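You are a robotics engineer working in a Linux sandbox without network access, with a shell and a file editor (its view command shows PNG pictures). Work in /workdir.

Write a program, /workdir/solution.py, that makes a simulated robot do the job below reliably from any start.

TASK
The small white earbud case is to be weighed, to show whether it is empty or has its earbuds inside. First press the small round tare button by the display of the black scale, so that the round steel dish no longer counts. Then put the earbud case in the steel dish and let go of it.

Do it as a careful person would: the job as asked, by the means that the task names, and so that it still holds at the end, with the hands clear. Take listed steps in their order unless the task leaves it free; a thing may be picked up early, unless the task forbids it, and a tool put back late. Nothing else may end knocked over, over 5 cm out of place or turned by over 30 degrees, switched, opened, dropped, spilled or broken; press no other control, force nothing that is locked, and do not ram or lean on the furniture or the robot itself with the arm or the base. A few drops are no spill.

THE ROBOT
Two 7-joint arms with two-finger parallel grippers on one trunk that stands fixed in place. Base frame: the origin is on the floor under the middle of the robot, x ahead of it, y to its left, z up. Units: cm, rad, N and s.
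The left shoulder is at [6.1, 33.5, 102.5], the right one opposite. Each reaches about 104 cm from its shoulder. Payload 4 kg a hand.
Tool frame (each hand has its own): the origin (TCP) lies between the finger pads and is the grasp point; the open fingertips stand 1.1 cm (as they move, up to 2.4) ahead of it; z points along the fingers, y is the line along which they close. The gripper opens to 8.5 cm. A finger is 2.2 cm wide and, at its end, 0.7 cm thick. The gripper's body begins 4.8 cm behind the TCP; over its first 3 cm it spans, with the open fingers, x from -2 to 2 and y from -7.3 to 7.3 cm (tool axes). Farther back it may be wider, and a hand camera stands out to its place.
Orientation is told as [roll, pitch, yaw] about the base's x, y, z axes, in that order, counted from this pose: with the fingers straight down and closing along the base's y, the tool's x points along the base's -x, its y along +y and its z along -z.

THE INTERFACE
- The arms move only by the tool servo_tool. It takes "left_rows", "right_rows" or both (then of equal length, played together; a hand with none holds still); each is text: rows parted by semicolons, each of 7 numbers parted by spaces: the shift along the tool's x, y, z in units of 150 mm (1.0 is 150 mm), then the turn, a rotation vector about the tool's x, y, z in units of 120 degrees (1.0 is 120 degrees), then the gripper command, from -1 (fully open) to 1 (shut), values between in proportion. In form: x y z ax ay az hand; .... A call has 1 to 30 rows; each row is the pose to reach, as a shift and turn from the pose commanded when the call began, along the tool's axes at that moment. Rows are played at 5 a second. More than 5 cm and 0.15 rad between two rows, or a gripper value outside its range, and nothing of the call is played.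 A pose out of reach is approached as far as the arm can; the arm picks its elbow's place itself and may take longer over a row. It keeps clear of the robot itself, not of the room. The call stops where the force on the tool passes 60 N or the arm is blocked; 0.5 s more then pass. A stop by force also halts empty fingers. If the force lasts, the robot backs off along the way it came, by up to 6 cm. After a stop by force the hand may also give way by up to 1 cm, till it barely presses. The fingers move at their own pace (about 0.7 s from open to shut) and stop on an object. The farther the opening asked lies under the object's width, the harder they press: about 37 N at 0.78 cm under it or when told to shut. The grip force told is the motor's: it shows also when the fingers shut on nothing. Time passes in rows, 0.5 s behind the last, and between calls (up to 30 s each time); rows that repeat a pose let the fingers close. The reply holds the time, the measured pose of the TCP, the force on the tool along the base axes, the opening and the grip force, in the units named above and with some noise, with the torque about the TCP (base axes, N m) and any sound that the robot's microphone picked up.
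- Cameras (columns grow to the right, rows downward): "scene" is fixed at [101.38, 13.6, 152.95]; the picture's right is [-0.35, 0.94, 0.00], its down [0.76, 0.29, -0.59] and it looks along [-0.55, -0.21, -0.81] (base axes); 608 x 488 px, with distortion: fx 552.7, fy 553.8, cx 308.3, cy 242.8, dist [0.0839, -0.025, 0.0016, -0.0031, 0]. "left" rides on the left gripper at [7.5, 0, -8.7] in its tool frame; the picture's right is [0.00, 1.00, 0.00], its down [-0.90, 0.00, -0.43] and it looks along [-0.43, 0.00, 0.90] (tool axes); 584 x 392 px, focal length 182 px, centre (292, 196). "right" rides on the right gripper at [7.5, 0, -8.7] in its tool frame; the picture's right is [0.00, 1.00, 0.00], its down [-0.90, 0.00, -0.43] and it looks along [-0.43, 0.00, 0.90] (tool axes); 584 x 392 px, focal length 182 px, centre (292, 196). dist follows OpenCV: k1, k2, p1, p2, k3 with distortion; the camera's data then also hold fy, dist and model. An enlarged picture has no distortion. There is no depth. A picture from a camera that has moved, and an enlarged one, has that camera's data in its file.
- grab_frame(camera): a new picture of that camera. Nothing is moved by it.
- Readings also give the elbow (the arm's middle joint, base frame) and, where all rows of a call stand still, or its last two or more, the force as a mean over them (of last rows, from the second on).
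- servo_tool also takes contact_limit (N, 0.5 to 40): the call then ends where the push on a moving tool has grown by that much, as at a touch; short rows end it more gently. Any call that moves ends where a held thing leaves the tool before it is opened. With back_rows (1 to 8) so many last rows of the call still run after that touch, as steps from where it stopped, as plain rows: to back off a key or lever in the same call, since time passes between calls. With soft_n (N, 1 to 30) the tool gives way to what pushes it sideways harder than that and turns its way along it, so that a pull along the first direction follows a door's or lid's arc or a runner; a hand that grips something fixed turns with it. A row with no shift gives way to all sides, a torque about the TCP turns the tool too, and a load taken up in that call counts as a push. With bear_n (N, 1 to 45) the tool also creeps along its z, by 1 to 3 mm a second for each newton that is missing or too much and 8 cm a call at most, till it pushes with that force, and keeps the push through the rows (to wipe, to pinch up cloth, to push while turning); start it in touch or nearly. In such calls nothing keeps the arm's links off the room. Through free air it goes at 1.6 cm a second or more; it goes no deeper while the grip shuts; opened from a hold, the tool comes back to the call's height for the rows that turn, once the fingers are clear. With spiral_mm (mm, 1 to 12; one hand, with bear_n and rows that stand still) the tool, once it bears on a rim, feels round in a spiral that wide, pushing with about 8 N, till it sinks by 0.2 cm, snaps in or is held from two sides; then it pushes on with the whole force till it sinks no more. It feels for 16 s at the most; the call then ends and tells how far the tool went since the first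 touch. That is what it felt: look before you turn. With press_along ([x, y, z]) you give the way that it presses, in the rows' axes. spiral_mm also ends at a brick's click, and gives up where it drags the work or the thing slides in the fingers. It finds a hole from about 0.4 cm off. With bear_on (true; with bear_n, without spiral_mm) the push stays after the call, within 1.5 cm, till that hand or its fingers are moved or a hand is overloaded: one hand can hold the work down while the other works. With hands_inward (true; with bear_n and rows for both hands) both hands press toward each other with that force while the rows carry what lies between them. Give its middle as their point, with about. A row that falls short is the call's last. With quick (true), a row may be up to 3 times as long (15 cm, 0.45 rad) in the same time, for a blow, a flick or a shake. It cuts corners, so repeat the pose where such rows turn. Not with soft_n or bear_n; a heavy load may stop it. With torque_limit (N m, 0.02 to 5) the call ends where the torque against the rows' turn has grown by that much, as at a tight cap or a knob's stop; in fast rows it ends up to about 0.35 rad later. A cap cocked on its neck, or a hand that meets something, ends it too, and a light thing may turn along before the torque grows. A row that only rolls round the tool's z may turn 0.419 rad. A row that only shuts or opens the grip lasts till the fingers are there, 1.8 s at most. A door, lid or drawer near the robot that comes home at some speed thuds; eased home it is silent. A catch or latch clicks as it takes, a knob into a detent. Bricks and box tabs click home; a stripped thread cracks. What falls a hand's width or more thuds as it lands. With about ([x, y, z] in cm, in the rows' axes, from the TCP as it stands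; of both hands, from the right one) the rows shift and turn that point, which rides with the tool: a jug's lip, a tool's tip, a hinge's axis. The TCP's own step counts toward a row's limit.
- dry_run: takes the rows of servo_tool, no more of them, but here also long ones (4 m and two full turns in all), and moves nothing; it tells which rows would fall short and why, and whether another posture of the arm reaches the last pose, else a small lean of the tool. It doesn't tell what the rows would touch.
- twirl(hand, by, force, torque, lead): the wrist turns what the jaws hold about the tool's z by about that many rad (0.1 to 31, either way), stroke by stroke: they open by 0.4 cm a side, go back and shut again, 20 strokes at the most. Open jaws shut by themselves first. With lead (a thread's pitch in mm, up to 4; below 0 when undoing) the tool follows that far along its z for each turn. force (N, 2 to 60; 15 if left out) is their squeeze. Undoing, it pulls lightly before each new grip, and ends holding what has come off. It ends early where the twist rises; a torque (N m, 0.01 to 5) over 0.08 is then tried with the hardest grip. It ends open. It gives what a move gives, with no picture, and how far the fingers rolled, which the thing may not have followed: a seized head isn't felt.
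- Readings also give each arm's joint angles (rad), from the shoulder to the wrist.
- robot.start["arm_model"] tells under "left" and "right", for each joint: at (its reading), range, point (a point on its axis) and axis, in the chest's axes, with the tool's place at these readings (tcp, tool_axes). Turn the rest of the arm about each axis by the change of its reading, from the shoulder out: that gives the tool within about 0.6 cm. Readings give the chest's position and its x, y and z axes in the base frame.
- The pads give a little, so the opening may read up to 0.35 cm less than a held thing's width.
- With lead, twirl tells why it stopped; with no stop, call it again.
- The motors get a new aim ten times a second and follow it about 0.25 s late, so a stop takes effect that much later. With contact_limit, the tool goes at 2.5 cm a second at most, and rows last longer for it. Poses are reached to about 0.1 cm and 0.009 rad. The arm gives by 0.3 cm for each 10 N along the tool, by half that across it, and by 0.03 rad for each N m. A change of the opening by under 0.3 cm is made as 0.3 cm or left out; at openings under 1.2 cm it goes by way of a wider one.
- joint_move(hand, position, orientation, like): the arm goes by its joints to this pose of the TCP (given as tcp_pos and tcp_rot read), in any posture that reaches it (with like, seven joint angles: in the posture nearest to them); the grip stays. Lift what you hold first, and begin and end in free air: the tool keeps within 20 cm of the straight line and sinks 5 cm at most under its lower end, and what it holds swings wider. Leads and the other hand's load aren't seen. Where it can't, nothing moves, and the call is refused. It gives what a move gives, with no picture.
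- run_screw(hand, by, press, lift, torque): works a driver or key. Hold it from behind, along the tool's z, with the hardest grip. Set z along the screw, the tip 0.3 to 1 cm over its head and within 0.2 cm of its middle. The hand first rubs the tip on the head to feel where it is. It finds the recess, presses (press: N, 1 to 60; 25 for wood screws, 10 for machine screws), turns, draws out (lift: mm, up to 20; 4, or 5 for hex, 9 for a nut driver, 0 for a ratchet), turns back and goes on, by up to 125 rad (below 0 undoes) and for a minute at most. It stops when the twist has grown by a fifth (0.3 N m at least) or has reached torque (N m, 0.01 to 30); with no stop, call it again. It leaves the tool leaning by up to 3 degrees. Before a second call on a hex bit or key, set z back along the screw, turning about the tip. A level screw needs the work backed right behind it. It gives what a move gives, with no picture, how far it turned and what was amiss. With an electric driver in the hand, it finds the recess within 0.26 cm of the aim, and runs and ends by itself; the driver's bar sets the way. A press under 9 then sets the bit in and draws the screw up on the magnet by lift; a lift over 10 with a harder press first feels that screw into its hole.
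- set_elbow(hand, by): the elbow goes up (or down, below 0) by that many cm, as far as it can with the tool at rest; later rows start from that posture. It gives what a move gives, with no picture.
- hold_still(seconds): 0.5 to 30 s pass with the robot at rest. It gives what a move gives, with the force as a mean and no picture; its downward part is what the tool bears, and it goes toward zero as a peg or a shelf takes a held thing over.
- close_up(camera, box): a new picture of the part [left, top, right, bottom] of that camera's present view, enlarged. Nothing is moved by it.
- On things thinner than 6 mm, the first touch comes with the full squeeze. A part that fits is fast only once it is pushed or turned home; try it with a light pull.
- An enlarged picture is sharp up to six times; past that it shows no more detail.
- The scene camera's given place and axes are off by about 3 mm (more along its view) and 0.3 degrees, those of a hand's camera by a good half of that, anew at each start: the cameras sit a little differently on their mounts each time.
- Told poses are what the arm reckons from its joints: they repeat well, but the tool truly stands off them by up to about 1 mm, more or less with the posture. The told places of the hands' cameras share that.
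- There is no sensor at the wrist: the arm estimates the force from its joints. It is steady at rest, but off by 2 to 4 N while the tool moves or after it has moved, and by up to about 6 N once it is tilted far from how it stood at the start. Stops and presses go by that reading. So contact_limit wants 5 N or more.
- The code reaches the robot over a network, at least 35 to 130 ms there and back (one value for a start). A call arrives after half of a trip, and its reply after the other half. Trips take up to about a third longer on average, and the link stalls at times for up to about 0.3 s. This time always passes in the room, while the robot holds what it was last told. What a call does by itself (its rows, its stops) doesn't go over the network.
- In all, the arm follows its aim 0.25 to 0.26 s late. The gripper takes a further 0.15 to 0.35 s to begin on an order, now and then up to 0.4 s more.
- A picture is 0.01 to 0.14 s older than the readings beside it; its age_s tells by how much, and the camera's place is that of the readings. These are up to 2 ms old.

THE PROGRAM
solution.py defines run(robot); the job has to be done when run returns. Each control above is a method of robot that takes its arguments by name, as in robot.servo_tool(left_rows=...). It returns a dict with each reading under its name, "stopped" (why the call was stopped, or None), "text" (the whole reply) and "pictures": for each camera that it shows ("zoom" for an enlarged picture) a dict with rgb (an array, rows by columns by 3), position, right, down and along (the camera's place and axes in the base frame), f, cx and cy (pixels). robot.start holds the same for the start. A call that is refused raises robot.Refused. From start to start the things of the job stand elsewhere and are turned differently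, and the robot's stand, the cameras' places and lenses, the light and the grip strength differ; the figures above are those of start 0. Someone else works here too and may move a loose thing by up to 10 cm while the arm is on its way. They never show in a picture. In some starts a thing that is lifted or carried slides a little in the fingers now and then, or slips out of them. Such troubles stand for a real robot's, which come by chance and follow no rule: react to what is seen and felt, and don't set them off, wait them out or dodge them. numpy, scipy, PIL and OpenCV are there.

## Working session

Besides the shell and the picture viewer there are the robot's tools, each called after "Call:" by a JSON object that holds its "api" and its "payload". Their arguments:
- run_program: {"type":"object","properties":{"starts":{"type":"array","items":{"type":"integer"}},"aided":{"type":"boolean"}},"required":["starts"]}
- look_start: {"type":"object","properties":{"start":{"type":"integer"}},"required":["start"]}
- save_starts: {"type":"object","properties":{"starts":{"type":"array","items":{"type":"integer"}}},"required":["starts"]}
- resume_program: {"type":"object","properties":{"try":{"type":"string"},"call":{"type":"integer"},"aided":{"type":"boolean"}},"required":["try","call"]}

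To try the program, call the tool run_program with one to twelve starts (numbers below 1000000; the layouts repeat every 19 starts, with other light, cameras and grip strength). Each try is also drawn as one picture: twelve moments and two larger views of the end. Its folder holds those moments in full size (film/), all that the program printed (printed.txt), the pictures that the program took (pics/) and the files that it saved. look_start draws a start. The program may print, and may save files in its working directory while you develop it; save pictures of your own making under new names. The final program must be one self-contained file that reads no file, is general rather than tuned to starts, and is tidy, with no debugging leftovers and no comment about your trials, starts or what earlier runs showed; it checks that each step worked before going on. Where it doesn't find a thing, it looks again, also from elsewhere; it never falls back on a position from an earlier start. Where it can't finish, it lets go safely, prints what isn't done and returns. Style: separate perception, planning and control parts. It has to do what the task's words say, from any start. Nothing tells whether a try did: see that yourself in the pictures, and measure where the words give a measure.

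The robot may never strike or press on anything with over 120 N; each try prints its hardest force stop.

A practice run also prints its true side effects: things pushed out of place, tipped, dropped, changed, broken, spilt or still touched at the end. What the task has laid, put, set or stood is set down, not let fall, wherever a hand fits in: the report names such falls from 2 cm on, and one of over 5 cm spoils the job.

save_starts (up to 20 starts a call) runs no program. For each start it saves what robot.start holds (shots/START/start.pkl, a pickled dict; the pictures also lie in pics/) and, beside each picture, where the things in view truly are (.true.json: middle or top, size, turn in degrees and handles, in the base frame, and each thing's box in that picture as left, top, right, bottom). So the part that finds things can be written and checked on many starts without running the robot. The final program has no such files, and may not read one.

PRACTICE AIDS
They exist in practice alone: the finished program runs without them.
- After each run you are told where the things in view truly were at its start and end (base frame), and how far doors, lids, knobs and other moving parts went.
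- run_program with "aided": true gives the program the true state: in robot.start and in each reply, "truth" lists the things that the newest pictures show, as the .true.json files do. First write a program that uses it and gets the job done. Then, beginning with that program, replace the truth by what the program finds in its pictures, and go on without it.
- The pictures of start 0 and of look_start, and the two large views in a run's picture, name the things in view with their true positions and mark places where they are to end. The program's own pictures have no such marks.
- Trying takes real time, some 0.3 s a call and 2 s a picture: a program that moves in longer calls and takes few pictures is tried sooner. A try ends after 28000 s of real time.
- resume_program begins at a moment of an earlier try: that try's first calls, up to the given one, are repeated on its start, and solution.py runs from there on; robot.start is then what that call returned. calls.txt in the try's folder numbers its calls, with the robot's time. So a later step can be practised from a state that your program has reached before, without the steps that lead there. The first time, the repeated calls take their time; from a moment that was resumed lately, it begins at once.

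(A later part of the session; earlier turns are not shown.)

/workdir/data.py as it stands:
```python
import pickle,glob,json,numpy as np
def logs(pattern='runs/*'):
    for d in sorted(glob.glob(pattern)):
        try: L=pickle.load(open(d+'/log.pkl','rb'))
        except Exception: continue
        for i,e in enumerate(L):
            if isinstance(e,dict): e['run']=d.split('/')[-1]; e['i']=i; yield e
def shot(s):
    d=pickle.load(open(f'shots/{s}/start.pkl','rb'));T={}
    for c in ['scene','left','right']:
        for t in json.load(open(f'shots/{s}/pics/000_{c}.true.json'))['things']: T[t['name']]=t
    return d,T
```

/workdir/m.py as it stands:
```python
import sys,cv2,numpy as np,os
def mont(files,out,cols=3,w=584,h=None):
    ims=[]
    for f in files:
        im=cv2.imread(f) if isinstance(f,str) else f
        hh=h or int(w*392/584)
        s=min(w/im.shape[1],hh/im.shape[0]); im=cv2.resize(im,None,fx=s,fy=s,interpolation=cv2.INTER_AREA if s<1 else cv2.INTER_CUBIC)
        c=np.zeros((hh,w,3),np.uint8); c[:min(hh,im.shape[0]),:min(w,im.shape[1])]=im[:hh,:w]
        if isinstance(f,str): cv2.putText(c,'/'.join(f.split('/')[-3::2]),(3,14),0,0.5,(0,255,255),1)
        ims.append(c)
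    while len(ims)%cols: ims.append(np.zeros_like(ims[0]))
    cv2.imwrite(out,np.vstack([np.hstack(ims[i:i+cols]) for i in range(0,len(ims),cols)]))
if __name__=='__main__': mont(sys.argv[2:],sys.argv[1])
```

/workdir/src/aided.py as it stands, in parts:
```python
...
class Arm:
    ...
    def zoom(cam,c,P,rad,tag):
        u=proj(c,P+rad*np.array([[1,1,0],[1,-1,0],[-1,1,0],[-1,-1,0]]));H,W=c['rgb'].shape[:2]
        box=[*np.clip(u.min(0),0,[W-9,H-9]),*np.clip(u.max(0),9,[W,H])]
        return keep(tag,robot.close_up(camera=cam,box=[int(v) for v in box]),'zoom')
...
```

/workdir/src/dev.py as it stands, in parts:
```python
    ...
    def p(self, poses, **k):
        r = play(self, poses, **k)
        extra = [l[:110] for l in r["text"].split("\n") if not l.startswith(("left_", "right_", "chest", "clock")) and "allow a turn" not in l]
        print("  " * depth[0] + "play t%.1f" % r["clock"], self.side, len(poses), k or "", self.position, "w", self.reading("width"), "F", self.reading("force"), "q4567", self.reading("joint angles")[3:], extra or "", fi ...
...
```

Call:
{"api": "run_program", "payload": {"starts": [20,21,22,23]}}

```text
start 20: the program ran to its end; ended at 68 s after 41 calls; force stops 0; side effects: none; picture: runs/005_start20/film.png
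truly, at the start (base frame, cm): kitchen scale tare button middle [60.4, 4.5, 75.9], slid to -0.0 (shut 0.0, open 0.2); earbud case middle [60.1, -24.6, 75.0], turned -34.0 degrees; parts dish middle [70.8, 10.0, 77.9], turned -90.0 degrees; kitchen scale middle [69.0, 10.0, 74.9], turned -90.0 degrees
truly, at the end (base frame, cm): kitchen scale tare button middle [60.4, 4.5, 75.9], slid to -0.0 (shut 0.0, open 0.2); earbud case middle [70.7, 10.1, 78.2], turned -20.0 degrees; parts dish middle [70.8, 10.0, 77.9], turned -90.0 degrees; kitchen scale middle [69.0, 10.0, 74.9], turned -90.0 degrees
truly, parts that move: kitchen scale tare button slides from 0 (shut) to 2 (open) mm: -0 at the start, -0 to 1.5 on the way, -0 at the end; soldering station power button slides from 0 (shut) to 2 (open) mm: -0 at the start, -0 to -0 on the way, -0 at the end; temperature dial turns from 0 (shut) to 270 (open) degrees: 135 at the start, 135 to 135 on the way, 135 at the end; top desk drawer unit drawer slides from 0 (shut) to 455 (open) mm: 0 at the start, 0 to 0 on the way, 0 at the end
Tared: the display shows zero.
Done: the earbud case lies in the dish of the tared scale.

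start 21: the program ran to its end; ended at 90 s after 71 calls; force stops 0; side effects: none; picture: runs/005_start21/film.png
truly, at the start (base frame, cm): kitchen scale tare button middle [65.4, 4.5, 75.9], slid to -0.0 (shut 0.0, open 0.2); earbud case middle [67.0, -7.1, 75.0], turned -101.0 degrees; parts dish middle [75.8, 10.0, 77.9], turned -90.0 degrees
truly, at the end (base frame, cm): kitchen scale tare button middle [65.4, 4.5, 75.9], slid to -0.0 (shut 0.0, open 0.2); earbud case middle [75.6, 9.7, 78.2], turned -109.0 degrees; parts dish middle [75.8, 10.0, 77.9], turned -90.0 degrees
truly, parts that move: kitchen scale tare button slides from 0 (shut) to 2 (open) mm: -0 at the start, -0 to 1.5 on the way, -0 at the end; soldering station power button slides from 0 (shut) to 2 (open) mm: -0 at the start, -0 to -0 on the way, -0 at the end; temperature dial turns from 0 (shut) to 270 (open) degrees: 135 at the start, 135 to 135 on the way, 135 at the end; top desk drawer unit drawer slides from 0 (shut) to 455 (open) mm: 0 at the start, 0 to 0 on the way, 0 at the end
Tared: the display shows zero.
Looking for the case again.
The case slipped out of the fingers.
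Looking for the case again.
Done: the earbud case lies in the dish of the tared scale.

start 22: the program ran to its end; ended at 81 s after 54 calls; force stops 0; side effects: none; picture: runs/005_start22/film.png
truly, at the start (base frame, cm): kitchen scale tare button middle [60.4, -0.5, 75.9], slid to -0.0 (shut 0.0, open 0.2); earbud case middle [59.1, -34.4, 75.0], turned -110.0 degrees; parts dish middle [70.8, 5.0, 77.9], turned -90.0 degrees; kitchen scale middle [69.0, 5.0, 74.9], turned -90.0 degrees
truly, at the end (base frame, cm): kitchen scale tare button middle [60.4, -0.5, 75.9], slid to -0.0 (shut 0.0, open 0.2); earbud case middle [71.1, 4.8, 78.2], turned -59.0 degrees; parts dish middle [70.8, 5.0, 77.9], turned -90.0 degrees
truly, parts that move: kitchen scale tare button slides from 0 (shut) to 2 (open) mm: -0 at the start, -0 to 1.5 on the way, -0 at the end; soldering station power button slides from 0 (shut) to 2 (open) mm: -0 at the start, -0 to -0 on the way, -0 at the end; temperature dial turns from 0 (shut) to 270 (open) degrees: 135 at the start, 135 to 135 on the way, 135 at the end; top desk drawer unit drawer slides from 0 (shut) to 455 (open) mm: 0 at the start, 0 to 0 on the way, 0 at the end; middle desk drawer unit drawer slides from 0 (shut) to 455 (open) mm: 0 at the start, 0 to 0 on the way, 0 at the end
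Tared: the display shows zero.
Looking for the case again.
Done: the earbud case lies in the dish of the tared scale.

start 23: the program ran to its end; ended at 86 s after 52 calls; force stops 0; side effects: none; picture: runs/005_start23/film.png
truly, at the start (base frame, cm): kitchen scale tare button middle [55.4, 4.5, 75.9], slid to -0.0 (shut 0.0, open 0.2); earbud case middle [53.7, -28.6, 75.0], turned -129.0 degrees; parts dish middle [65.8, 10.0, 77.9], turned -90.0 degrees; kitchen scale middle [64.0, 10.0, 74.9], turned -90.0 degrees
truly, at the end (base frame, cm): kitchen scale tare button middle [55.4, 4.5, 75.9], slid to -0.0 (shut 0.0, open 0.2); earbud case middle [65.7, 9.8, 78.2], turned -145.0 degrees; parts dish middle [65.8, 10.0, 77.9], turned -90.0 degrees; kitchen scale middle [64.0, 10.0, 74.9], turned -90.0 degrees; mint spare pickup middle [78.2, 34.0, 74.9], turned -96.0 degrees
truly, parts that move: kitchen scale tare button slides from 0 (shut) to 2 (open) mm: -0 at the start, -0 to 1.6 on the way, -0 at the end; soldering station power button slides from 0 (shut) to 2 (open) mm: -0 at the start, -0 to -0 on the way, -0 at the end; temperature dial turns from 0 (shut) to 270 (open) degrees: 135 at the start, 135 to 135 on the way, 135 at the end; top desk drawer unit drawer slides from 0 (shut) to 455 (open) mm: 0 at the start, 0 to 0 on the way, 0 at the end
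Tared: the display shows zero.
Done: the earbud case lies in the dish of the tared scale.
```

```bash
cd /workdir && ls runs/005_start21 runs/005_start21/pics; cat runs/005_start21/trace.txt | cut -c1-230
```

```text
runs/005_start21:
calls.txt
film
film.png
pics
printed.txt
solution.py
trace.txt

runs/005_start21/pics:
000_left.json
000_left.png
000_right.json
000_right.png
000_scene.json
000_scene.png
004_left.json
004_left.png
005_zoom.json
005_zoom.png
006_scene.json
006_scene.png
016_left.json
016_left.png
017_zoom.json
017_zoom.png
020_scene.json
020_scene.png
021_left.json
021_left.png
022_right.json
022_right.png
023_zoom.json
023_zoom.png
026_left.json
026_left.png
029_left.json
029_left.png
034_scene.json
034_scene.png
035_left.json
035_left.png
036_right.json
036_right.png
037_zoom.json
037_zoom.png
038_zoom.json
038_zoom.png
040_left.json
040_left.png
043_left.json
043_left.png
047_left.json
047_left.png
054_scene.json
054_scene.png
055_left.json
055_left.png
056_right.json
056_right.png
057_zoom.json
057_zoom.png
059_left.json
059_left.png
062_left.json
062_left.png
066_left.json
066_left.png
071_left.json
071_left.png
081_right.json
081_right.png
082_zoom.json
082_zoom.png
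  refit_dish [, , ] [76.    9.55 79.75] -> [75.83  9.59 79.74]
find_dish [, , ] -> [75.83  9.59 79.74]
play t3.0 right 7  [ 44.97 -33.52 103.71] w 8.52 F [2.6, 0.8, 0.1] q4567 [1.618, 0.389, 1.361, 2.372] 
play t5.6 left 10  [61.08  9.62 95.92] w 8.52 F [-0.4, 2.0, -0.4] q4567 [1.403, 0.785, 1.066, 2.152] 
  refit_dish [] [75.53  9.49 79.74] -> [75.76  9.61 79.74]
track_dish [75.83  9.59 79.74] -> [75.76  9.61 79.74]
refit_dish [, ] [75.76  9.61 79.74] -> [75.79  9.65 79.84]
find_display [75.79  9.65 79.84] -> [65.33  9.73 75.64 -0.01]
find_button [65.33  9.73 75.64 -0.01] -> [65.3   4.23 75.94]
  play t8.0 left 7  [65.24  4.18 84.45] w 0.0 F [-0.5, 0.6, 0.5] q4567 [0.831, 0.691, 1.379, 2.386] 
  play t10.9 left 12 {'contact_limit': 10} [65.4   4.23 79.51] w 0.0 F [-1.6, 1.2, 1.2] q4567 [0.876, 0.71, 1.285, 2.367] 
  play t12.1 left 3  [65.31  4.26 79.54] w 0.0 F [-0.6, 1.1, 0.0] q4567 [0.883, 0.71, 1.283, 2.365] 
  play t15.4 left 19 {'contact_limit': 9} [65.3   4.25 78.25] w 0.0 F [-1.8, 2.0, 2.9] q4567 [0.892, 0.714, 1.258, 2.361] ['heard: click', 'stopped in row 14 (left hand): the force on the tool changed by as much as was asked; the 
  play t16.6 left 3  [65.31  4.21 83.17] w 0.0 F [-0.8, 1.8, 0.0] q4567 [0.845, 0.686, 1.349, 2.384] 
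  play t17.8 left 3  [64.8   4.51 84.26] w 0.0 F [-0.2, 0.5, -0.8] q4567 [0.871, 0.679, 1.353, 2.379] 
press left [65.3   4.23 75.94] 9 -> True
play t19.7 left 7  [61.05  9.66 96.22] w 8.52 F [-0.2, 0.6, -0.9] q4567 [1.4, 0.754, 1.056, 2.178] 
  refit_dish [] [75.49  9.55 80.02] -> [75.53  9.69 80.02]
track_dish [75.79  9.65 80.02] -> [75.53  9.69 80.02]
refit_dish [] [75.53  9.69 80.02] -> [75.6   9.72 80.02]
find_display [75.6   9.72 80.02] -> [65.23  9.75 75.82 -0.01]
read_display [65.23  9.75 75.82 -0.01] -> zero
play t23.1 left 13  [ 44.96  33.47 104.02] w 8.52 F [0.0, 1.1, -1.1] q4567 [1.614, 0.278, 1.332, 2.485] 
    find_cases  -> [S([67.25 -7.47 75.02  1.38] 1.00)]
    find_cases  -> [S([66.84 -7.56 75.02  1.35] 0.98), S([101.59 -10.63  75.02   1.32] 0.78), S([105.32  36.01  75.02   1.28] 0.67)]
    find_cases  -> [S([67.   -6.98 75.02  1.39] 0.83), S([ 92.65 -40.63  75.02  -0.14] 0.75), S([ 91.66 -47.6   75.02   3.02] 0.70)]
  rank_cases  -> [[67.25 -7.47 75.02  1.38], [101.59 -10.63  75.02   1.32], [ 92.65 -40.63  75.02  -0.14]]
  find_cases [67.25 -7.47 75.02  1.38] 5 -> [S([67.24 -7.47 75.02  1.38] 1.00)]
locate_case [scene, left, right] -> [67.24 -7.47 75.02  1.38]
  choose_grasp [67.24 -7.47 75.02  1.38] -> Grasp(left h-11 t7 r7 o7.6)
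  play t31.1 left 30  [63.27 -6.68 86.38] w 7.61 F [-1.1, 2.1, -0.9] q4567 [0.819, 0.178, 1.199, -0.515] 
  find_cases [67.24 -7.47 75.02  1.38] 15 -> [S([67.06 -7.07 75.02  1.37] 1.00)]
  can_pass left [[[66.87 -7.04 76.47], ], [[66.87 -7.04 83.47], ], [[75.42  9.78 84.37], ]] -> True
hover_over [67.24 -7.47 75.02  1.38] -> [Grasp(left h-11 t7 r7 o7.6), [67.06 -7.07 75.02  1.37]]
  play t32.7 left 4  [66.84 -7.   79.46] w 7.61 F [-1.5, 0.3, 0.5] q4567 [0.663, 0.169, 1.183, -0.473] 
  still_there [67.06 -7.07 75.02  1.37] -> None
pick Grasp(left h-11 t7 r7 o7.6) [67.06 -7.07 75.02  1.37] -> False
play t34.0 left 3  [66.82 -7.05 84.49] w 7.61 F [-0.5, 1.9, -0.2] q4567 [0.6, 0.162, 1.292, -0.463] 
play t35.3 left 3  [65.38 -6.04 88.01] w 7.61 F [-1.1, 1.2, -1.2] q4567 [0.684, 0.159, 1.297, -0.466] 
play t36.4 left 1  [65.37 -6.06 88.  ] w 8.52 F [-0.7, 1.3, -1.2] q4567 [0.684, 0.161, 1.297, -0.466] 
    find_cases  -> [S([ 69.03 -15.37  75.02   1.29] 1.00), S([35.74 -0.9  75.02 -0.24] 0.48)]
    find_cases  -> []
    find_cases  -> [S([ 68.82 -15.02  75.02   1.28] 0.81), S([ 92.66 -40.62  75.02  -0.14] 0.73), S([ 90.98 -55.27  75.02   0.02] 0.69)]
  rank_cases  -> [[ 69.03 -15.37  75.02   1.29], [ 39.3  -36.39  75.02   1.65], [ 92.66 -40.62  75.02  -0.14]]
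  find_cases [ 69.03 -15.37  75.02   1.29] 5 -> []
  find_cases [ 69.03 -15.37  75.02   1.29] 5 -> [S([ 69.01 -15.38  75.02   1.29] 1.00)]
locate_case [scene, left, right] -> [ 69.01 -15.38  75.02   1.29]
  choose_grasp [ 69.01 -15.38  75.02   1.29] -> Grasp(left h-16 t18 r18 o7.6)
  play t39.3 left 5  [ 64.66 -14.12  86.59] w 7.61 F [-1.0, 1.5, -0.8] q4567 [0.766, 0.227, 1.068, -0.534] 
  find_cases [ 69.01 -15.38  75.02   1.29] 15 -> [S([ 68.88 -15.03  75.02   1.28] 1.00)]
  can_pass left [[[ 68.42 -14.89  76.57], ], [[ 68.42 -14.89  83.57], ], [[75.14  9.88 84.47], ]] -> True
hover_over [ 69.01 -15.38  75.02   1.29] -> [Grasp(left h-16 t18 r18 o7.6), [ 68.88 -15.03  75.02   1.28]]
  play t41.2 left 5  [ 68.49 -14.86  79.54] w 7.61 F [-0.5, 2.2, 0.2] q4567 [0.592, 0.222, 1.047, -0.499] 
  still_there [ 68.88 -15.03  75.02   1.28] -> [ 68.89 -15.03  75.02   1.28]
  play t42.5 left 3  [ 68.46 -14.9   78.82] w 7.61 F [-0.3, 1.5, 0.9] q4567 [0.604, 0.222, 1.03, -0.503] 
  play t44.6 left 8 {'contact_limit': 7} [ 68.39 -14.87  76.52] w 7.61 F [-1.0, 1.0, 1.6] q4567 [0.621, 0.223, 0.988, -0.511] 
  still_there [ 68.89 -15.03  75.02   1.28] -> [ 68.88 -15.03  75.02   1.28]
  play t46.5 left 1  [ 68.4  -14.88  76.57] w 4.99 F [-0.9, 1.0, 1.3] q4567 [0.623, 0.223, 0.988, -0.511] 
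pick Grasp(left h-16 t18 r18 o7.6) [ 68.88 -15.03  75.02   1.28] -> True
  play t48.1 left 6  [ 68.37 -14.91  84.17] w 1.56 F [-0.8, 0.5, -0.5] q4567 [0.525, 0.208, 1.155, -0.476] ['stopped in row 5 (left hand): the held thing left the tool; the commanded pose is now the measured one']
carry_to_dish Grasp(left h-16 t18 r18 o7.6) -> False
play t50.8 left 3  [ 68.38 -14.88  88.  ] w 0.0 F [-0.3, 2.1, 0.1] q4567 [0.449, 0.202, 1.25, -0.459] 
play t52.6 left 1  [ 68.38 -14.89  88.02] w 8.47 F [-0.2, 2.2, -0.1] q4567 [0.447, 0.202, 1.251, -0.461] 
    find_cases  -> [S([ 67.63 -16.04  75.02   1.23] 1.00), S([37.38 -4.41 75.02 -0.21] 0.59), S([ 34.27 -14.81  75.02   2.89] 0.48)]
    find_cases  -> [S([ 67.4  -15.7   75.02   1.24] 1.00)]
    find_cases  -> [S([ 67.38 -15.71  75.02   1.26] 0.81), S([ 92.66 -40.64  75.02   3.02] 0.75), S([ 90.98 -55.28  75.02   0.02] 0.69)]
  rank_cases  -> [[ 67.63 -16.04  75.02   1.23], [ 91.65 -47.61  75.02  -0.13], [ 92.66 -40.64  75.02   3.02]]
  find_cases [ 67.63 -16.04  75.02   1.23] 5 -> [S([ 67.4  -15.7   75.02   1.23] 1.00)]
locate_case [scene, left, right] -> [ 67.4  -15.7   75.02   1.23]
  choose_grasp [ 67.4  -15.7   75.02   1.23] -> Grasp(left h-19 t15 r15 o7.6)
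  play t55.2 left 4  [ 63.23 -14.26  86.63] w 7.61 F [-0.1, 0.9, -0.3] q4567 [0.768, 0.204, 1.1, -0.468] 
  find_cases [ 67.4  -15.7   75.02   1.23] 15 -> [S([ 67.48 -15.74  75.02   1.23] 1.00)]
  can_pass left [[[ 67.09 -15.6   76.55], ], [[ 67.09 -15.6   83.55], ], [[75.21  9.85 84.45], ]] -> True
hover_over [ 67.4  -15.7   75.02   1.23] -> [Grasp(left h-19 t15 r15 o7.6), [ 67.48 -15.74  75.02   1.23]]
  play t57.1 left 5  [ 67.11 -15.54  79.49] w 7.61 F [-2.2, 1.0, 0.0] q4567 [0.536, 0.195, 1.121, -0.428] 
  still_there [ 67.48 -15.74  75.02   1.23] -> [ 67.47 -15.68  75.02   1.23]
  play t58.3 left 3  [ 67.08 -15.54  78.69] w 7.61 F [-0.5, 1.3, 1.3] q4567 [0.546, 0.195, 1.105, -0.442] 
  play t60.5 left 8 {'contact_limit': 7} [ 67.06 -15.56  76.57] w 7.61 F [-0.8, 0.6, 0.6] q4567 [0.56, 0.197, 1.068, -0.447] 
  still_there [ 67.47 -15.68  75.02   1.23] -> [ 67.46 -15.7   75.02   1.23]
  play t62.4 left 1  [ 67.06 -15.58  76.61] w 4.99 F [-0.9, 0.6, 0.6] q4567 [0.56, 0.197, 1.068, -0.447] 
pick Grasp(left h-19 t15 r15 o7.6) [ 67.48 -15.74  75.02   1.23] -> True
  play t64.2 left 6  [ 67.09 -15.56  84.42] w 4.99 F [-0.7, 1.1, -1.6] q4567 [0.471, 0.187, 1.225, -0.412] 
  play t68.4 left 18  [75.15  9.85 84.47] w 4.99 F [-1.5, -0.3, -1.6] q4567 [0.918, 0.155, 0.962, -0.066] 
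    refit_dish [] [75.7  10.22 80.02] -> [75.95  9.98 80.02]
  track_dish [75.6   9.72 80.02] -> [75.95  9.98 80.02]
carry_to_dish Grasp(left h-19 t15 r15 o7.6) -> True
  play t72.7 left 22 {'contact_limit': 5} [75.28  9.79 79.83] w 4.99 F [-0.8, 0.9, 0.8] q4567 [0.951, 0.161, 0.873, -0.073] ['stopped in row 18 (left hand): the force on the tool changed by as much as was asked; the commanded pose
  play t75.1 left 1  [75.27  9.79 79.83] w 6.84 F [-1.1, 1.1, 0.2] q4567 [0.951, 0.161, 0.873, -0.073] 
set_down Grasp(left h-19 t15 r15 o7.6) -> True
  play t76.3 left 3  [75.21  9.82 84.8 ] w 6.84 F [-0.9, 1.0, -0.3] q4567 [0.911, 0.152, 0.97, -0.065] 
  play t77.4 left 3  [73.74 10.35 88.09] w 6.84 F [0.3, 1.3, -1.3] q4567 [0.963, 0.147, 0.993, -0.066] 
  play t81.4 left 17  [ 44.91  33.47 103.99] w 6.84 F [-0.3, 0.9, -0.9] q4567 [1.646, 0.017, 1.285, -0.003] 
  play t85.8 right 19  [60.88  9.76 96.23] w 8.52 F [-0.8, -0.9, 0.2] q4567 [0.864, 0.92, 1.374, 2.04] 
    refit_dish [] [75.5   9.82 80.02] -> [75.55  9.93 80.02]
  track_dish [75.6   9.72 80.02] -> [75.55  9.93 80.02]
  refit_dish [] [75.55  9.93 80.02] -> [75.61  9.96 80.02]
  find_display [75.61  9.96 80.02] -> [65.23  9.96 75.82 -0.  ]
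  read_display [65.23  9.96 75.82 -0.  ] -> weight
case_is_weighed  -> True
play t90.4 right 19  [ 44.91 -33.54 103.91] w 8.52 F [1.9, 0.4, -0.9] q4567 [1.627, 0.386, 1.351, 2.377] 
```

View /workdir/runs/005_start21/film.png

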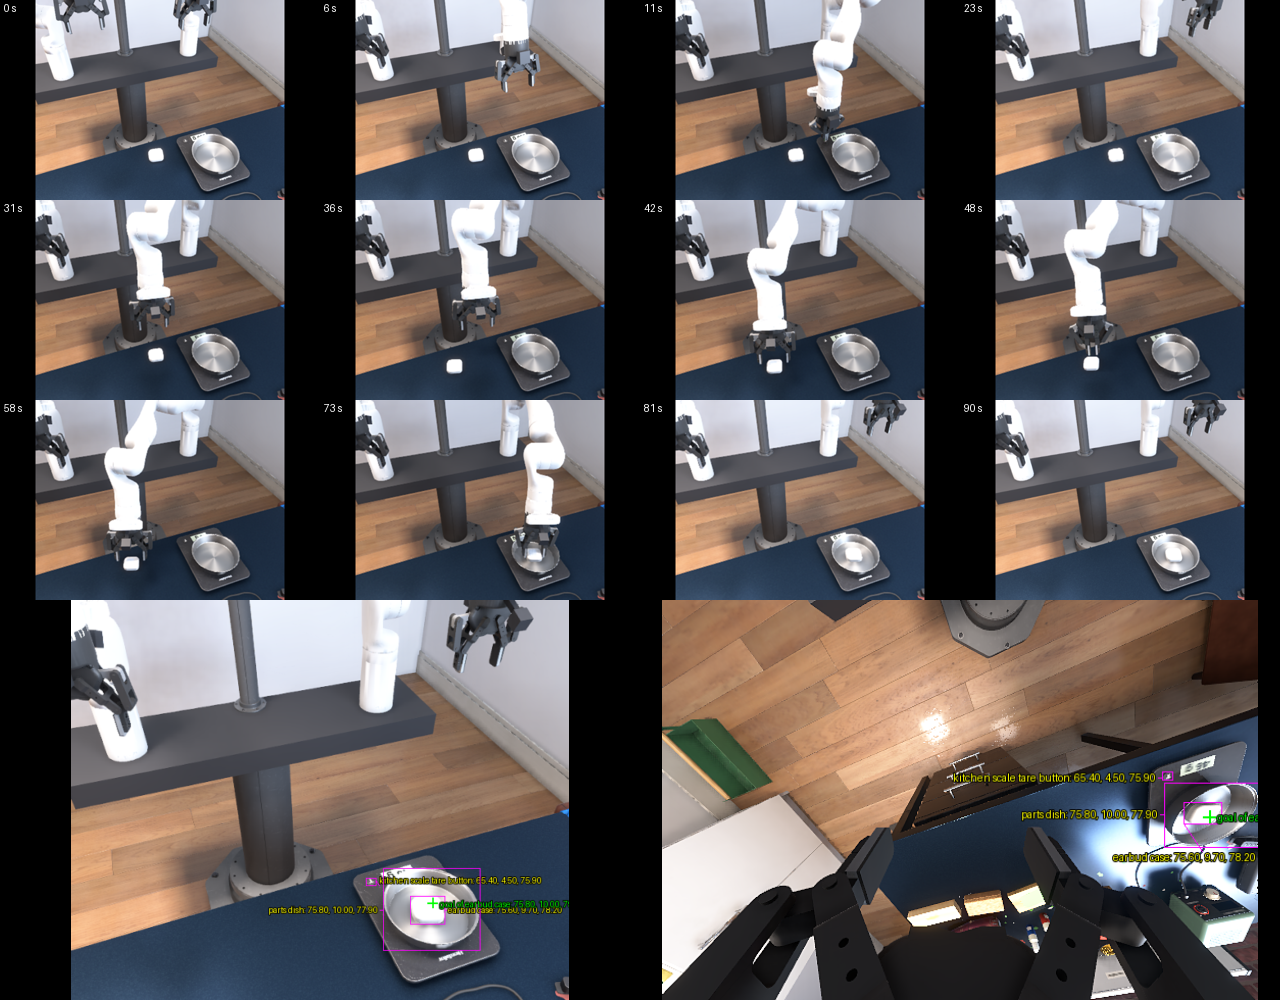

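```bash
cd /workdir && for s in 22 23; do echo == $s; grep -v "refit_dish\|find_cases\|track_dish" runs/005_start$s/trace.txt | cut -c1-200; done; python3 - <<'E'
from m import mont
import glob
f=[]
for s in (20,21,22,23):
    z=sorted(glob.glob(f'runs/005_start{s}/pics/*zoom.png'))
    f+= [z[0],z[1],z[-1]]
mont(f,'view/a.png',3,440,330)
E
```

```text
== 22
find_dish [, , ] -> [70.94  5.03 80.09]
play t2.8 right 6  [ 45.02 -33.4  104.07] w 8.51 F [1.0, 2.3, -0.2] q4567 [1.613, 0.471, 1.4, 2.286] 
play t5.1 left 8  [56.23  5.02 96.29] w 8.51 F [-0.3, -1.5, 0.4] q4567 [1.475, 0.7, 1.019, 2.075] 
find_display [70.81  4.77 80.22] -> [60.42  4.69 76.02  0.01]
find_button [60.42  4.69 76.02  0.01] -> [60.44 -0.81 76.32]
  play t7.8 left 7  [60.32 -0.78 84.76] w 0.0 F [-1.0, 0.1, 0.5] q4567 [0.939, 0.597, 1.312, 2.278] 
  play t10.8 left 12 {'contact_limit': 10} [60.52 -0.81 79.86] w 0.0 F [-1.1, 0.7, 2.1] q4567 [0.979, 0.62, 1.22, 2.26] 
  play t12.1 left 3  [60.44 -0.84 79.87] w 0.0 F [0.2, 0.2, 1.7] q4567 [0.983, 0.621, 1.218, 2.267] 
  play t16.0 left 19 {'contact_limit': 9} [60.51 -0.8  78.33] w 0.0 F [-0.3, 0.4, 4.1] q4567 [0.991, 0.628, 1.19, 2.262] ['heard: click', 'stopped in row 16 (left hand): the force on the tool changed 
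  play t17.2 left 3  [60.47 -0.74 83.3 ] w 0.0 F [1.4, -2.3, 0.4] q4567 [0.955, 0.6, 1.281, 2.285] 
  play t18.5 left 3  [59.84 -0.42 84.61] w 0.0 F [-1.2, -1.2, -0.9] q4567 [0.979, 0.593, 1.288, 2.278] 
press left [60.44 -0.81 76.32] 9 -> True
play t20.3 left 6  [56.09  4.85 96.3 ] w 8.51 F [1.0, -2.3, -0.4] q4567 [1.47, 0.686, 1.021, 2.077] 
find_display [70.91  4.78 80.1 ] -> [60.48  4.72 75.9   0.  ]
read_display [60.48  4.72 75.9   0.  ] -> zero
play t24.0 left 13  [ 44.96  33.42 104.05] w 8.51 F [-0.3, -1.6, 1.3] q4567 [1.621, 0.195, 1.309, 2.566] 
  rank_cases  -> [[ 59.07 -34.15  75.1    1.23], [ 87.4  -45.8   75.1    2.98], [ 86.35 -52.7   75.1   -0.13]]
locate_case [scene, left, right] -> [ 59.05 -34.18  75.1    1.23]
  choose_grasp [ 59.05 -34.18  75.1    1.23] -> Grasp(right h-19 t10 r10 o7.6)
  play t30.1 right 19  [ 50.02 -33.13  95.29] w 7.64 F [-0.7, 0.0, 2.0] q4567 [1.735, 0.396, 1.018, 0.843] 
  play t34.5 right 19  [ 55.01 -32.71  86.61] w 7.64 F [-0.5, -0.2, 0.3] q4567 [1.792, 0.297, 0.677, -0.628] 
  can_pass right [[[ 58.72 -34.3   76.58], ], [[ 58.72 -34.3   83.58], ], [[70.68  4.65 84.48], ]] -> True
hover_over [ 59.05 -34.18  75.1    1.23] -> [Grasp(right h-19 t10 r10 o7.6), [ 58.96 -34.39  75.1    1.21]]
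  play t36.6 right 5  [ 58.71 -34.25  79.51] w 7.64 F [0.2, 1.3, 0.5] q4567 [1.733, 0.325, 0.545, -0.623] 
  still_there [ 58.96 -34.39  75.1    1.21] -> None
pick Grasp(right h-19 t10 r10 o7.6) [ 58.96 -34.39  75.1    1.21] -> False
play t38.0 right 3  [ 58.78 -34.32  84.62] w 7.64 F [-0.3, 1.0, -1.4] q4567 [1.691, 0.312, 0.674, -0.604] 
play t39.3 right 3  [ 57.02 -34.26  88.07] w 7.64 F [0.9, 0.7, -2.1] q4567 [1.716, 0.284, 0.735, -0.581] 
play t40.5 right 1  [ 57.02 -34.26  88.07] w 8.51 F [0.8, 0.7, -2.1] q4567 [1.716, 0.284, 0.735, -0.581] 
  rank_cases  -> [[ 62.88 -42.    75.1    1.36], [ 98.25 -16.11  75.1    1.33], [97.48 48.94 75.1   1.53]]
locate_case [scene, left, right] -> [ 62.74 -42.13  75.1    1.36]
  choose_grasp [ 62.74 -42.13  75.1    1.36] -> Grasp(right h-12 t10 r10 o7.6)
  play t43.5 right 4  [ 58.6  -41.28  86.56] w 7.64 F [-0.7, 1.2, 0.4] q4567 [1.658, 0.286, 0.724, -0.298] 
  can_pass right [[[ 62.56 -42.18  76.58], ], [[ 62.56 -42.18  83.58], ], [[70.68  4.65 84.48], ]] -> True
hover_over [ 62.74 -42.13  75.1    1.36] -> [Grasp(right h-12 t10 r10 o7.6), [ 62.81 -42.24  75.1    1.36]]
  play t45.8 right 5  [ 62.52 -42.13  79.6 ] w 7.64 F [0.4, 0.5, -0.1] q4567 [1.566, 0.319, 0.637, -0.309] 
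  still_there [ 62.81 -42.24  75.1    1.36] -> [ 62.92 -42.2   75.1    1.35]
  play t47.2 right 3  [ 62.78 -42.21  78.76] w 7.64 F [-0.3, 0.6, -0.1] q4567 [1.569, 0.326, 0.613, -0.318] 
  play t49.5 right 8 {'contact_limit': 7} [ 62.55 -42.1   76.61] w 7.64 F [-0.5, -0.7, 1.1] q4567 [1.587, 0.335, 0.56, -0.33] 
  still_there [ 62.92 -42.2   75.1    1.35] -> [ 62.97 -42.23  75.1    1.35]
  play t51.5 right 1  [ 62.6  -42.11  76.65] w 4.99 F [-0.9, -0.9, 3.4] q4567 [1.587, 0.333, 0.559, -0.328] 
pick Grasp(right h-12 t10 r10 o7.6) [ 62.81 -42.24  75.1    1.36] -> True
  play t53.4 right 6  [ 62.62 -42.08  84.48] w 4.99 F [-0.9, 0.1, -0.8] q4567 [1.524, 0.314, 0.754, -0.304] 
  play t60.0 right 30  [70.59  4.68 84.56] w 4.99 F [-0.6, -1.3, -0.8] q4567 [0.571, 0.387, 1.262, -0.117] 
carry_to_dish Grasp(right h-12 t10 r10 o7.6) -> True
  play t64.5 right 22 {'contact_limit': 5} [70.73  4.58 79.86] w 4.99 F [-0.5, 2.5, 0.9] q4567 [0.63, 0.391, 1.162, -0.129] ['stopped in row 18 (right hand): the force on the tool changed by as much a
  play t66.9 right 1  [70.72  4.59 79.86] w 6.83 F [-0.6, 2.6, 0.6] q4567 [0.628, 0.391, 1.164, -0.129] 
set_down Grasp(right h-12 t10 r10 o7.6) -> True
  play t68.1 right 3  [70.63  4.68 84.87] w 6.83 F [-0.8, 0.6, 0.3] q4567 [0.564, 0.375, 1.269, -0.112] 
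  play t69.4 right 3  [69.3   3.84 88.18] w 6.83 F [0.3, 0.8, -1.3] q4567 [0.644, 0.367, 1.274, -0.124] 
  play t73.8 right 19  [ 45.03 -33.37 104.2 ] w 6.83 F [-1.2, 0.8, -0.9] q4567 [1.625, 0.086, 1.3, -0.079] 
  play t77.1 left 13  [56.14  4.82 96.26] w 8.51 F [0.9, -0.4, 1.4] q4567 [1.47, 0.689, 1.021, 2.073] 
  find_display [70.92  4.78 80.1 ] -> [60.5   4.72 75.9   0.  ]
  read_display [60.5   4.72 75.9   0.  ] -> weight
case_is_weighed  -> True
play t80.7 left 13  [ 45.18  33.57 104.18] w 8.51 F [0.8, -2.3, 0.8] q4567 [1.611, 0.206, 1.318, 2.571] 
== 23
find_dish [, , ] -> [65.53 10.53 80.22]
play t2.8 right 6  [ 44.94 -33.41 104.2 ] w 8.51 F [0.8, 1.0, -0.1] q4567 [1.609, 0.522, 1.435, 2.227] 
play t5.0 left 8  [50.79 10.5  96.36] w 8.51 F [0.4, 0.4, -1.2] q4567 [1.735, 0.515, 0.85, 2.192] 
find_display [65.55  9.98 80.34] -> [55.27  9.91 76.14  0.01]
find_button [55.27  9.91 76.14  0.01] -> [55.26  4.49 76.44]
  play t7.3 left 7  [55.25  4.52 84.98] w 0.0 F [0.2, 0.8, -2.4] q4567 [1.307, 0.438, 1.087, 2.313] 
  play t10.4 left 13 {'contact_limit': 10} [55.3  4.6 80. ] w 0.0 F [-0.6, 0.9, -0.7] q4567 [1.351, 0.473, 0.981, 2.286] 
  play t11.6 left 3  [55.29  4.48 80.01] w 0.0 F [-1.1, 0.6, -1.5] q4567 [1.349, 0.473, 0.983, 2.285] 
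  play t15.7 left 19 {'contact_limit': 9} [55.29  4.43 78.22] w 0.0 F [-1.8, 1.2, 0.3] q4567 [1.36, 0.487, 0.948, 2.274] ['heard: click', 'stopped in row 18 (left hand): the force on the tool changed 
  play t16.8 left 3  [55.26  4.43 83.21] w 0.0 F [0.1, -0.2, -2.8] q4567 [1.325, 0.457, 1.051, 2.297] 
  play t17.9 left 3  [54.6   4.82 84.72] w 0.0 F [-0.9, 1.4, -2.8] q4567 [1.344, 0.447, 1.065, 2.297] 
press left [55.26  4.49 76.44] 9 -> True
play t19.7 left 6  [50.82  9.97 96.17] w 8.51 F [-0.6, 0.6, -2.2] q4567 [1.728, 0.543, 0.857, 2.157] 
find_display [65.89  9.96 79.99] -> [55.48  9.9  75.79  0.01]
read_display [55.48  9.9  75.79  0.01] -> zero
play t22.7 left 11  [ 45.04  33.59 103.99] w 8.51 F [-0.3, 0.4, -2.4] q4567 [1.627, 0.12, 1.299, 2.651] 
  rank_cases  -> [[ 53.27 -27.96  74.99   0.87], [102.84  29.27  74.99   0.1 ], [ 92.31 -10.29  74.99   1.34]]
locate_case [scene, left, right] -> [ 53.29 -27.99  74.99   0.87]
  choose_grasp [ 53.29 -27.99  74.99   0.87] -> Grasp(left h-40 t12 r12 o7.6)
  play t30.6 left 25  [ 50.   -25.23  86.46] w 7.65 F [-0.5, 1.8, -0.2] q4567 [0.778, 0.243, 1.131, -0.346] 
  can_pass left [[[ 53.6  -28.44  76.5 ], ], [[ 53.6  -28.44  83.5 ], ], [[65.58 10.08 84.4 ], ]] -> False
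  choose_grasp [ 53.85 -28.66  74.99   0.88] -> Grasp(right h51 t7 r7 o7.6)
  play t31.9 left 3  [ 50.04 -25.25  86.54] w 7.65 F [0.1, 2.2, -0.3] q4567 [0.78, 0.243, 1.131, -0.344] ['left hand out of reach, approached as far as the arm can: row 1 (row 1: the arm would meet th
  play t32.6 left 3  [ 50.03 -25.25  86.53] w 7.65 F [0.1, 2.2, -0.3] q4567 [0.78, 0.243, 1.131, -0.344] ['left hand out of reach, approached as far as the arm can: row 1 (row 1: the arm would meet th
  play t33.4 left 3  [ 50.04 -25.25  86.53] w 7.65 F [0.1, 2.2, -0.2] q4567 [0.78, 0.243, 1.131, -0.344] ['left hand out of reach, approached as far as the arm can: row 1 (row 1: the arm would meet th
  play t34.1 left 3  [ 50.04 -25.25  86.53] w 7.65 F [0.1, 2.2, -0.2] q4567 [0.78, 0.243, 1.131, -0.344] ['left hand out of reach, approached as far as the arm can: row 1 (row 1: the arm would meet th
  play t34.9 left 3  [ 50.04 -25.25  86.53] w 7.65 F [0.1, 2.3, -0.3] q4567 [0.78, 0.243, 1.131, -0.344] ['left hand out of reach, approached as far as the arm can: row 1 (row 1: the arm would meet th
  play t36.0 left 3  [ 49.58 -24.62  87.96] w 7.65 F [0.2, 1.8, -3.1] q4567 [0.81, 0.241, 1.136, -0.346] 
  play t41.4 left 24  [ 44.94  33.52 103.95] w 7.65 F [0.0, -0.5, -2.6] q4567 [1.646, 0.002, 1.286, 0.019] 
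  play t46.4 right 22  [ 51.23 -31.9   86.41] w 7.65 F [0.7, -0.5, 0.9] q4567 [1.827, 0.38, 0.754, 0.557] 
  can_pass right [[[ 53.79 -28.71  76.44], ], [[ 53.79 -28.71  83.44], ], [[65.73  9.84 84.34], ]] -> True
hover_over [ 53.29 -27.99  74.99   0.87] -> [Grasp(right h51 t7 r7 o7.6), [ 53.91 -28.56  74.99   0.89]]
  play t48.2 right 5  [ 53.75 -28.73  79.47] w 7.65 F [-0.7, 0.3, -0.1] q4567 [1.808, 0.466, 0.609, 0.442] 
  still_there [ 53.91 -28.56  74.99   0.89] -> [ 53.91 -28.53  74.99   0.91]
  play t49.5 right 3  [ 53.79 -28.66  78.66] w 7.65 F [-0.2, -0.1, 2.0] q4567 [1.813, 0.475, 0.588, 0.433] 
  play t51.6 right 8 {'contact_limit': 7} [ 53.81 -28.61  76.45] w 7.65 F [0.0, -0.2, 1.3] q4567 [1.824, 0.497, 0.534, 0.415] 
  still_there [ 53.91 -28.53  74.99   0.91] -> [ 53.91 -28.54  74.99   0.89]
  play t53.6 right 1  [ 53.82 -28.62  76.47] w 4.61 F [-0.1, -0.2, 1.4] q4567 [1.824, 0.497, 0.534, 0.415] 
pick Grasp(right h51 t7 r7 o7.6) [ 53.91 -28.56  74.99   0.89] -> True
  play t55.3 right 6  [ 53.82 -28.68  84.41] w 4.61 F [0.1, 0.7, -2.1] q4567 [1.768, 0.401, 0.73, 0.487] 
  play t61.1 right 26  [65.74  9.81 84.28] w 4.61 F [0.2, -1.1, -1.2] q4567 [0.552, 0.36, 1.318, -0.103] 
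carry_to_dish Grasp(right h51 t7 r7 o7.6) -> True
  play t65.3 right 21 {'contact_limit': 5} [65.8   9.87 79.73] w 4.61 F [0.0, -1.2, -0.3] q4567 [0.611, 0.361, 1.22, -0.115] ['stopped in row 18 (right hand): the force on the tool changed by as much 
  play t67.5 right 1  [65.8   9.88 79.73] w 6.4 F [0.0, -1.1, -0.6] q4567 [0.611, 0.361, 1.22, -0.115] 
set_down Grasp(right h51 t7 r7 o7.6) -> True
  play t68.7 right 3  [65.73  9.91 84.68] w 6.4 F [0.1, -0.5, 0.5] q4567 [0.543, 0.347, 1.325, -0.099] 
  play t69.8 right 3  [64.47  8.82 88.04] w 6.4 F [0.0, -0.3, -0.8] q4567 [0.632, 0.339, 1.328, -0.112] 
  play t74.4 right 20  [ 44.93 -33.44 103.97] w 6.4 F [0.9, 0.3, 0.6] q4567 [1.628, 0.065, 1.299, -0.056] 
  play t78.7 left 19  [ 48.06  21.78 100.06] w 8.51 F [-0.5, 2.0, -0.8] q4567 [1.737, 0.155, 1.011, 1.162] 
  play t83.1 left 19  [51.15  9.92 96.06] w 8.51 F [-0.8, 3.1, -1.2] q4567 [1.712, 0.592, 0.887, 2.121] 
  find_display [65.91  9.96 79.99] -> [55.48  9.91 75.79 -0.  ]
  read_display [55.48  9.91 75.79 -0.  ] -> weight
case_is_weighed  -> True
play t86.2 left 11  [ 45.01  33.6  104.01] w 8.51 F [-0.3, 0.1, -0.5] q4567 [1.628, 0.148, 1.295, 2.623] 
```

View /workdir/view/a.png

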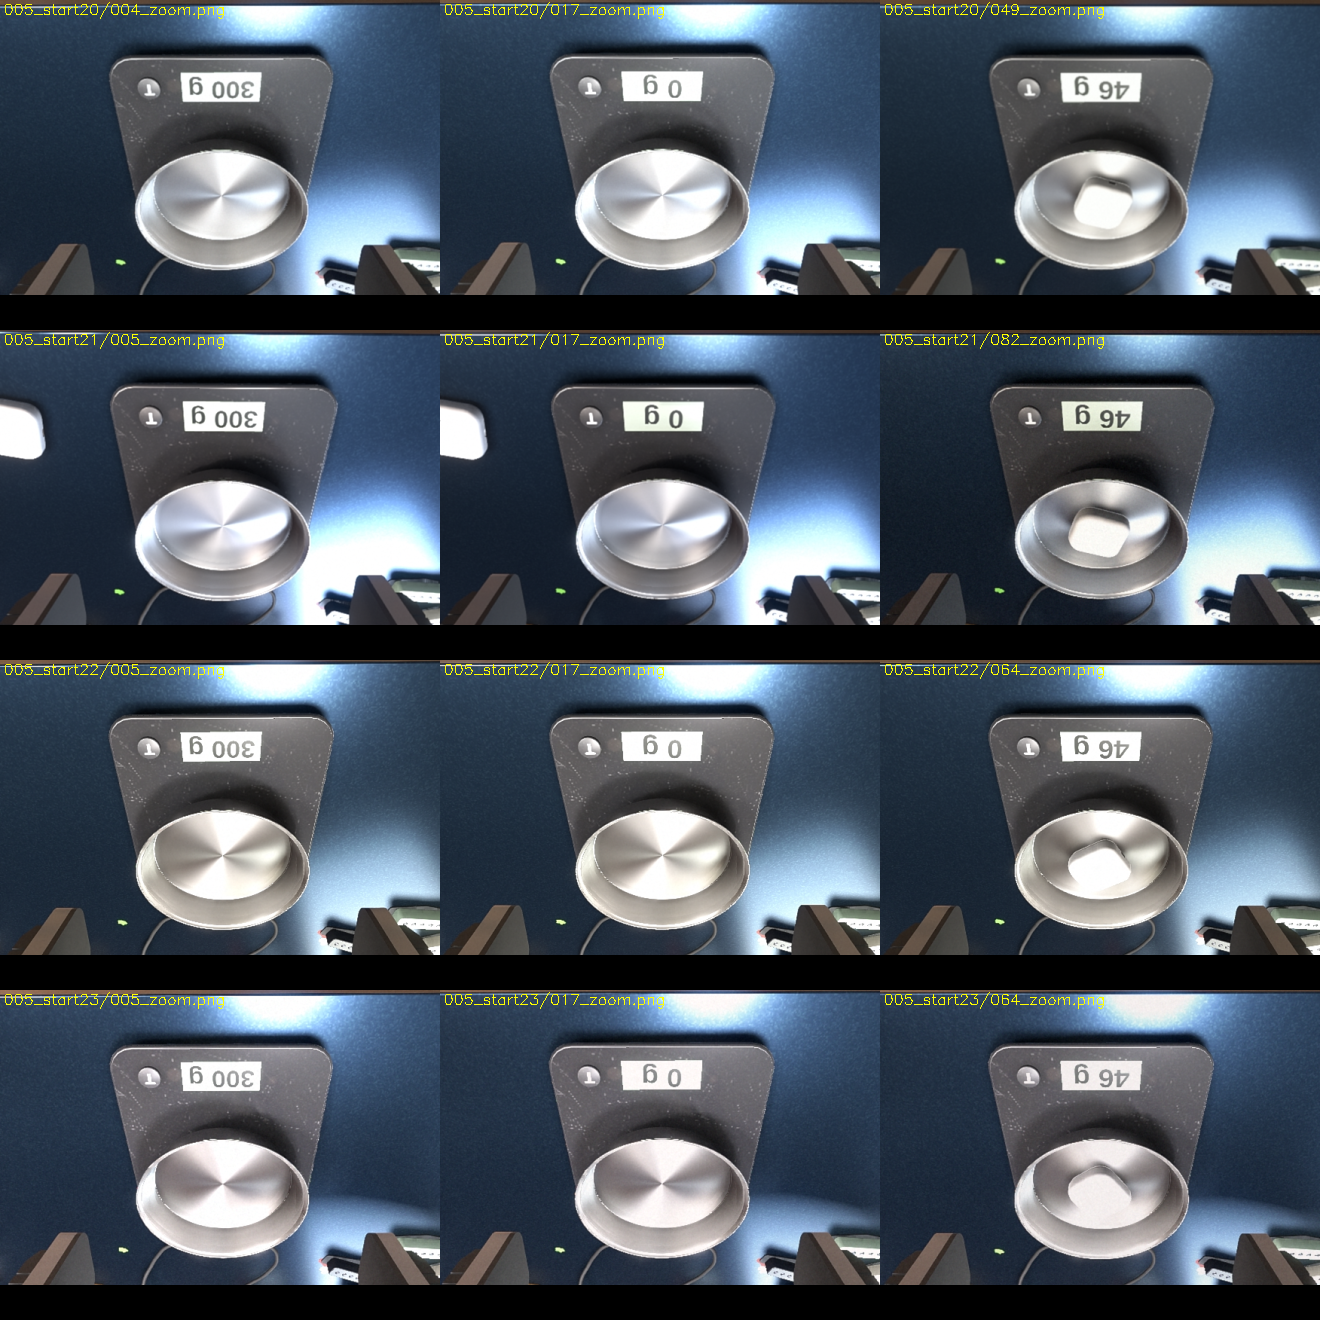

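```bash
cd /workdir && grep -n "out of reach" runs/005_start23/trace.txt | head -1 | cut -c1-400; sed -n 20,36p runs/005_start23/calls.txt | cut -c1-300; python3 - <<'E'
from m import mont
import glob
f=sorted(glob.glob('runs/005_start23/film/*'))
print(f)
mont(f[3:9],'view/a.png',3,440,353)
E
```

```text
35:  play t31.9 left 3  [ 50.04 -25.25  86.54] w 7.65 F [0.1, 2.2, -0.3] q4567 [0.78, 0.243, 1.131, -0.344] ['left hand out of reach, approached as far as the arm can: row 1 (row 1: the arm would meet the other arm; shor']
20 30.6 s servo_tool
21 30.6 s grab_frame
22 31.0 s dry_run
23 31.9 s servo_tool
24 32.6 s servo_tool
25 33.4 s servo_tool
26 34.1 s servo_tool
27 34.9 s servo_tool
28 36.0 s servo_tool
29 41.4 s servo_tool
30 46.4 s servo_tool
31 46.4 s grab_frame
32 46.7 s dry_run
33 48.2 s servo_tool
34 48.3 s grab_frame
35 49.5 s servo_tool
36 51.6 s servo_tool
['runs/005_start23/film/00_0s.png', 'runs/005_start23/film/01_5s.png', 'runs/005_start23/film/02_10s.png', 'runs/005_start23/film/03_16s.png', 'runs/005_start23/film/04_23s.png', 'runs/005_start23/film/05_31s.png', 'runs/005_start23/film/06_41s.png', 'runs/005_start23/film/07_46s.png', 'runs/005_start23/film/08_61s.png', 'runs/005_start23/film/09_66s.png', 'runs/005_start23/film/10_83s.png', 'runs/005_start23/film/11_86s.png']
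```

View /workdir/view/a.png

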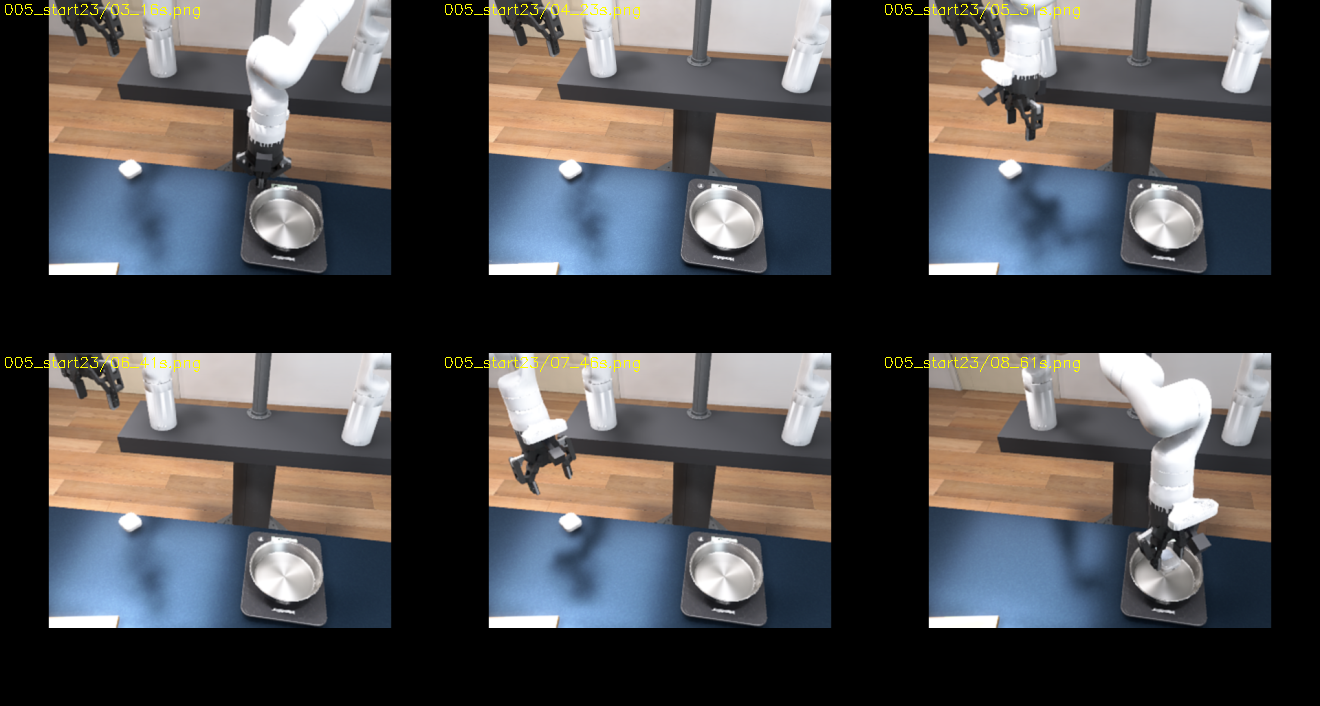

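```bash
cd /workdir && cat t1.py | head -30; cat runs/005_start20/pics/049_zoom.json; cat > t4.py <<'E'
import sys,glob,json,re,cv2,numpy as np
src=''.join(open(f'src/{n}.py').read() for n in ('p0_head','p1_perception','p2_planning'))
exec(src)
from m import mont
def load(p):
    j=json.load(open(p[:-4]+'.json')); j['rgb']=cv2.imread(p)[...,::-1]; return j
E
```

```text
exec(open('src/p0_head.py').read()+open('src/p1_perception.py').read())
from data import *
import time,sys
np.set_printoptions(precision=2,suppress=True)
def tscale(T):
    d=np.array(T['parts dish']['centre']);b=np.array(T['kitchen scale tare button']['centre'])
    return Scale(np.array([b[0],b[1]+5.5,75.8,0]),np.array([d[0],d[1],80.]))
def rep(S,T):
    c=T['earbud case'];good=[s for s in S if apart(s.pose,c['centre'])<2];bad=[s for s in S if apart(s.pose,c['centre'])>=2]
    return (('%.2f d%.2f y%3.0f'%(good[0].support,apart(good[0].pose,c['centre']),wrap(np.degrees(good[0].pose[3])-c['yaw'],180))) if good else '      --       ')+(' BAD %.2f %s'%(bad[0].support,bad[0].pose[:2].round()) if bad else '')
if __name__=='__main__':
  for s in map(int,sys.argv[1:]):
    d,T=shot(s);V={k:View(p) for k,p in d['pictures'].items()};t=time.time()
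    r=find_dish(list(V.values()));sc=tscale(T);t1=time.time()-t
    print(s,'dish',None if r is None else r-sc.rim,'%.1fs'%t1,' | '.join(k[0]+' '+rep(find_cases(V[k],sc),T) for k in ('scene','right','left')),'%.1fs'%(time.time()-t-t1))
{"position": [46.23, 10.09, 102.15], "right": [0.0011, 1.0, -0.0013], "down": [0.7239, 0.0001, 0.6898], "along": [0.6898, -0.0016, -0.724], "f": 500.7, "cx": 294.8, "cy": 252.5, "age_s": 0.046}
```

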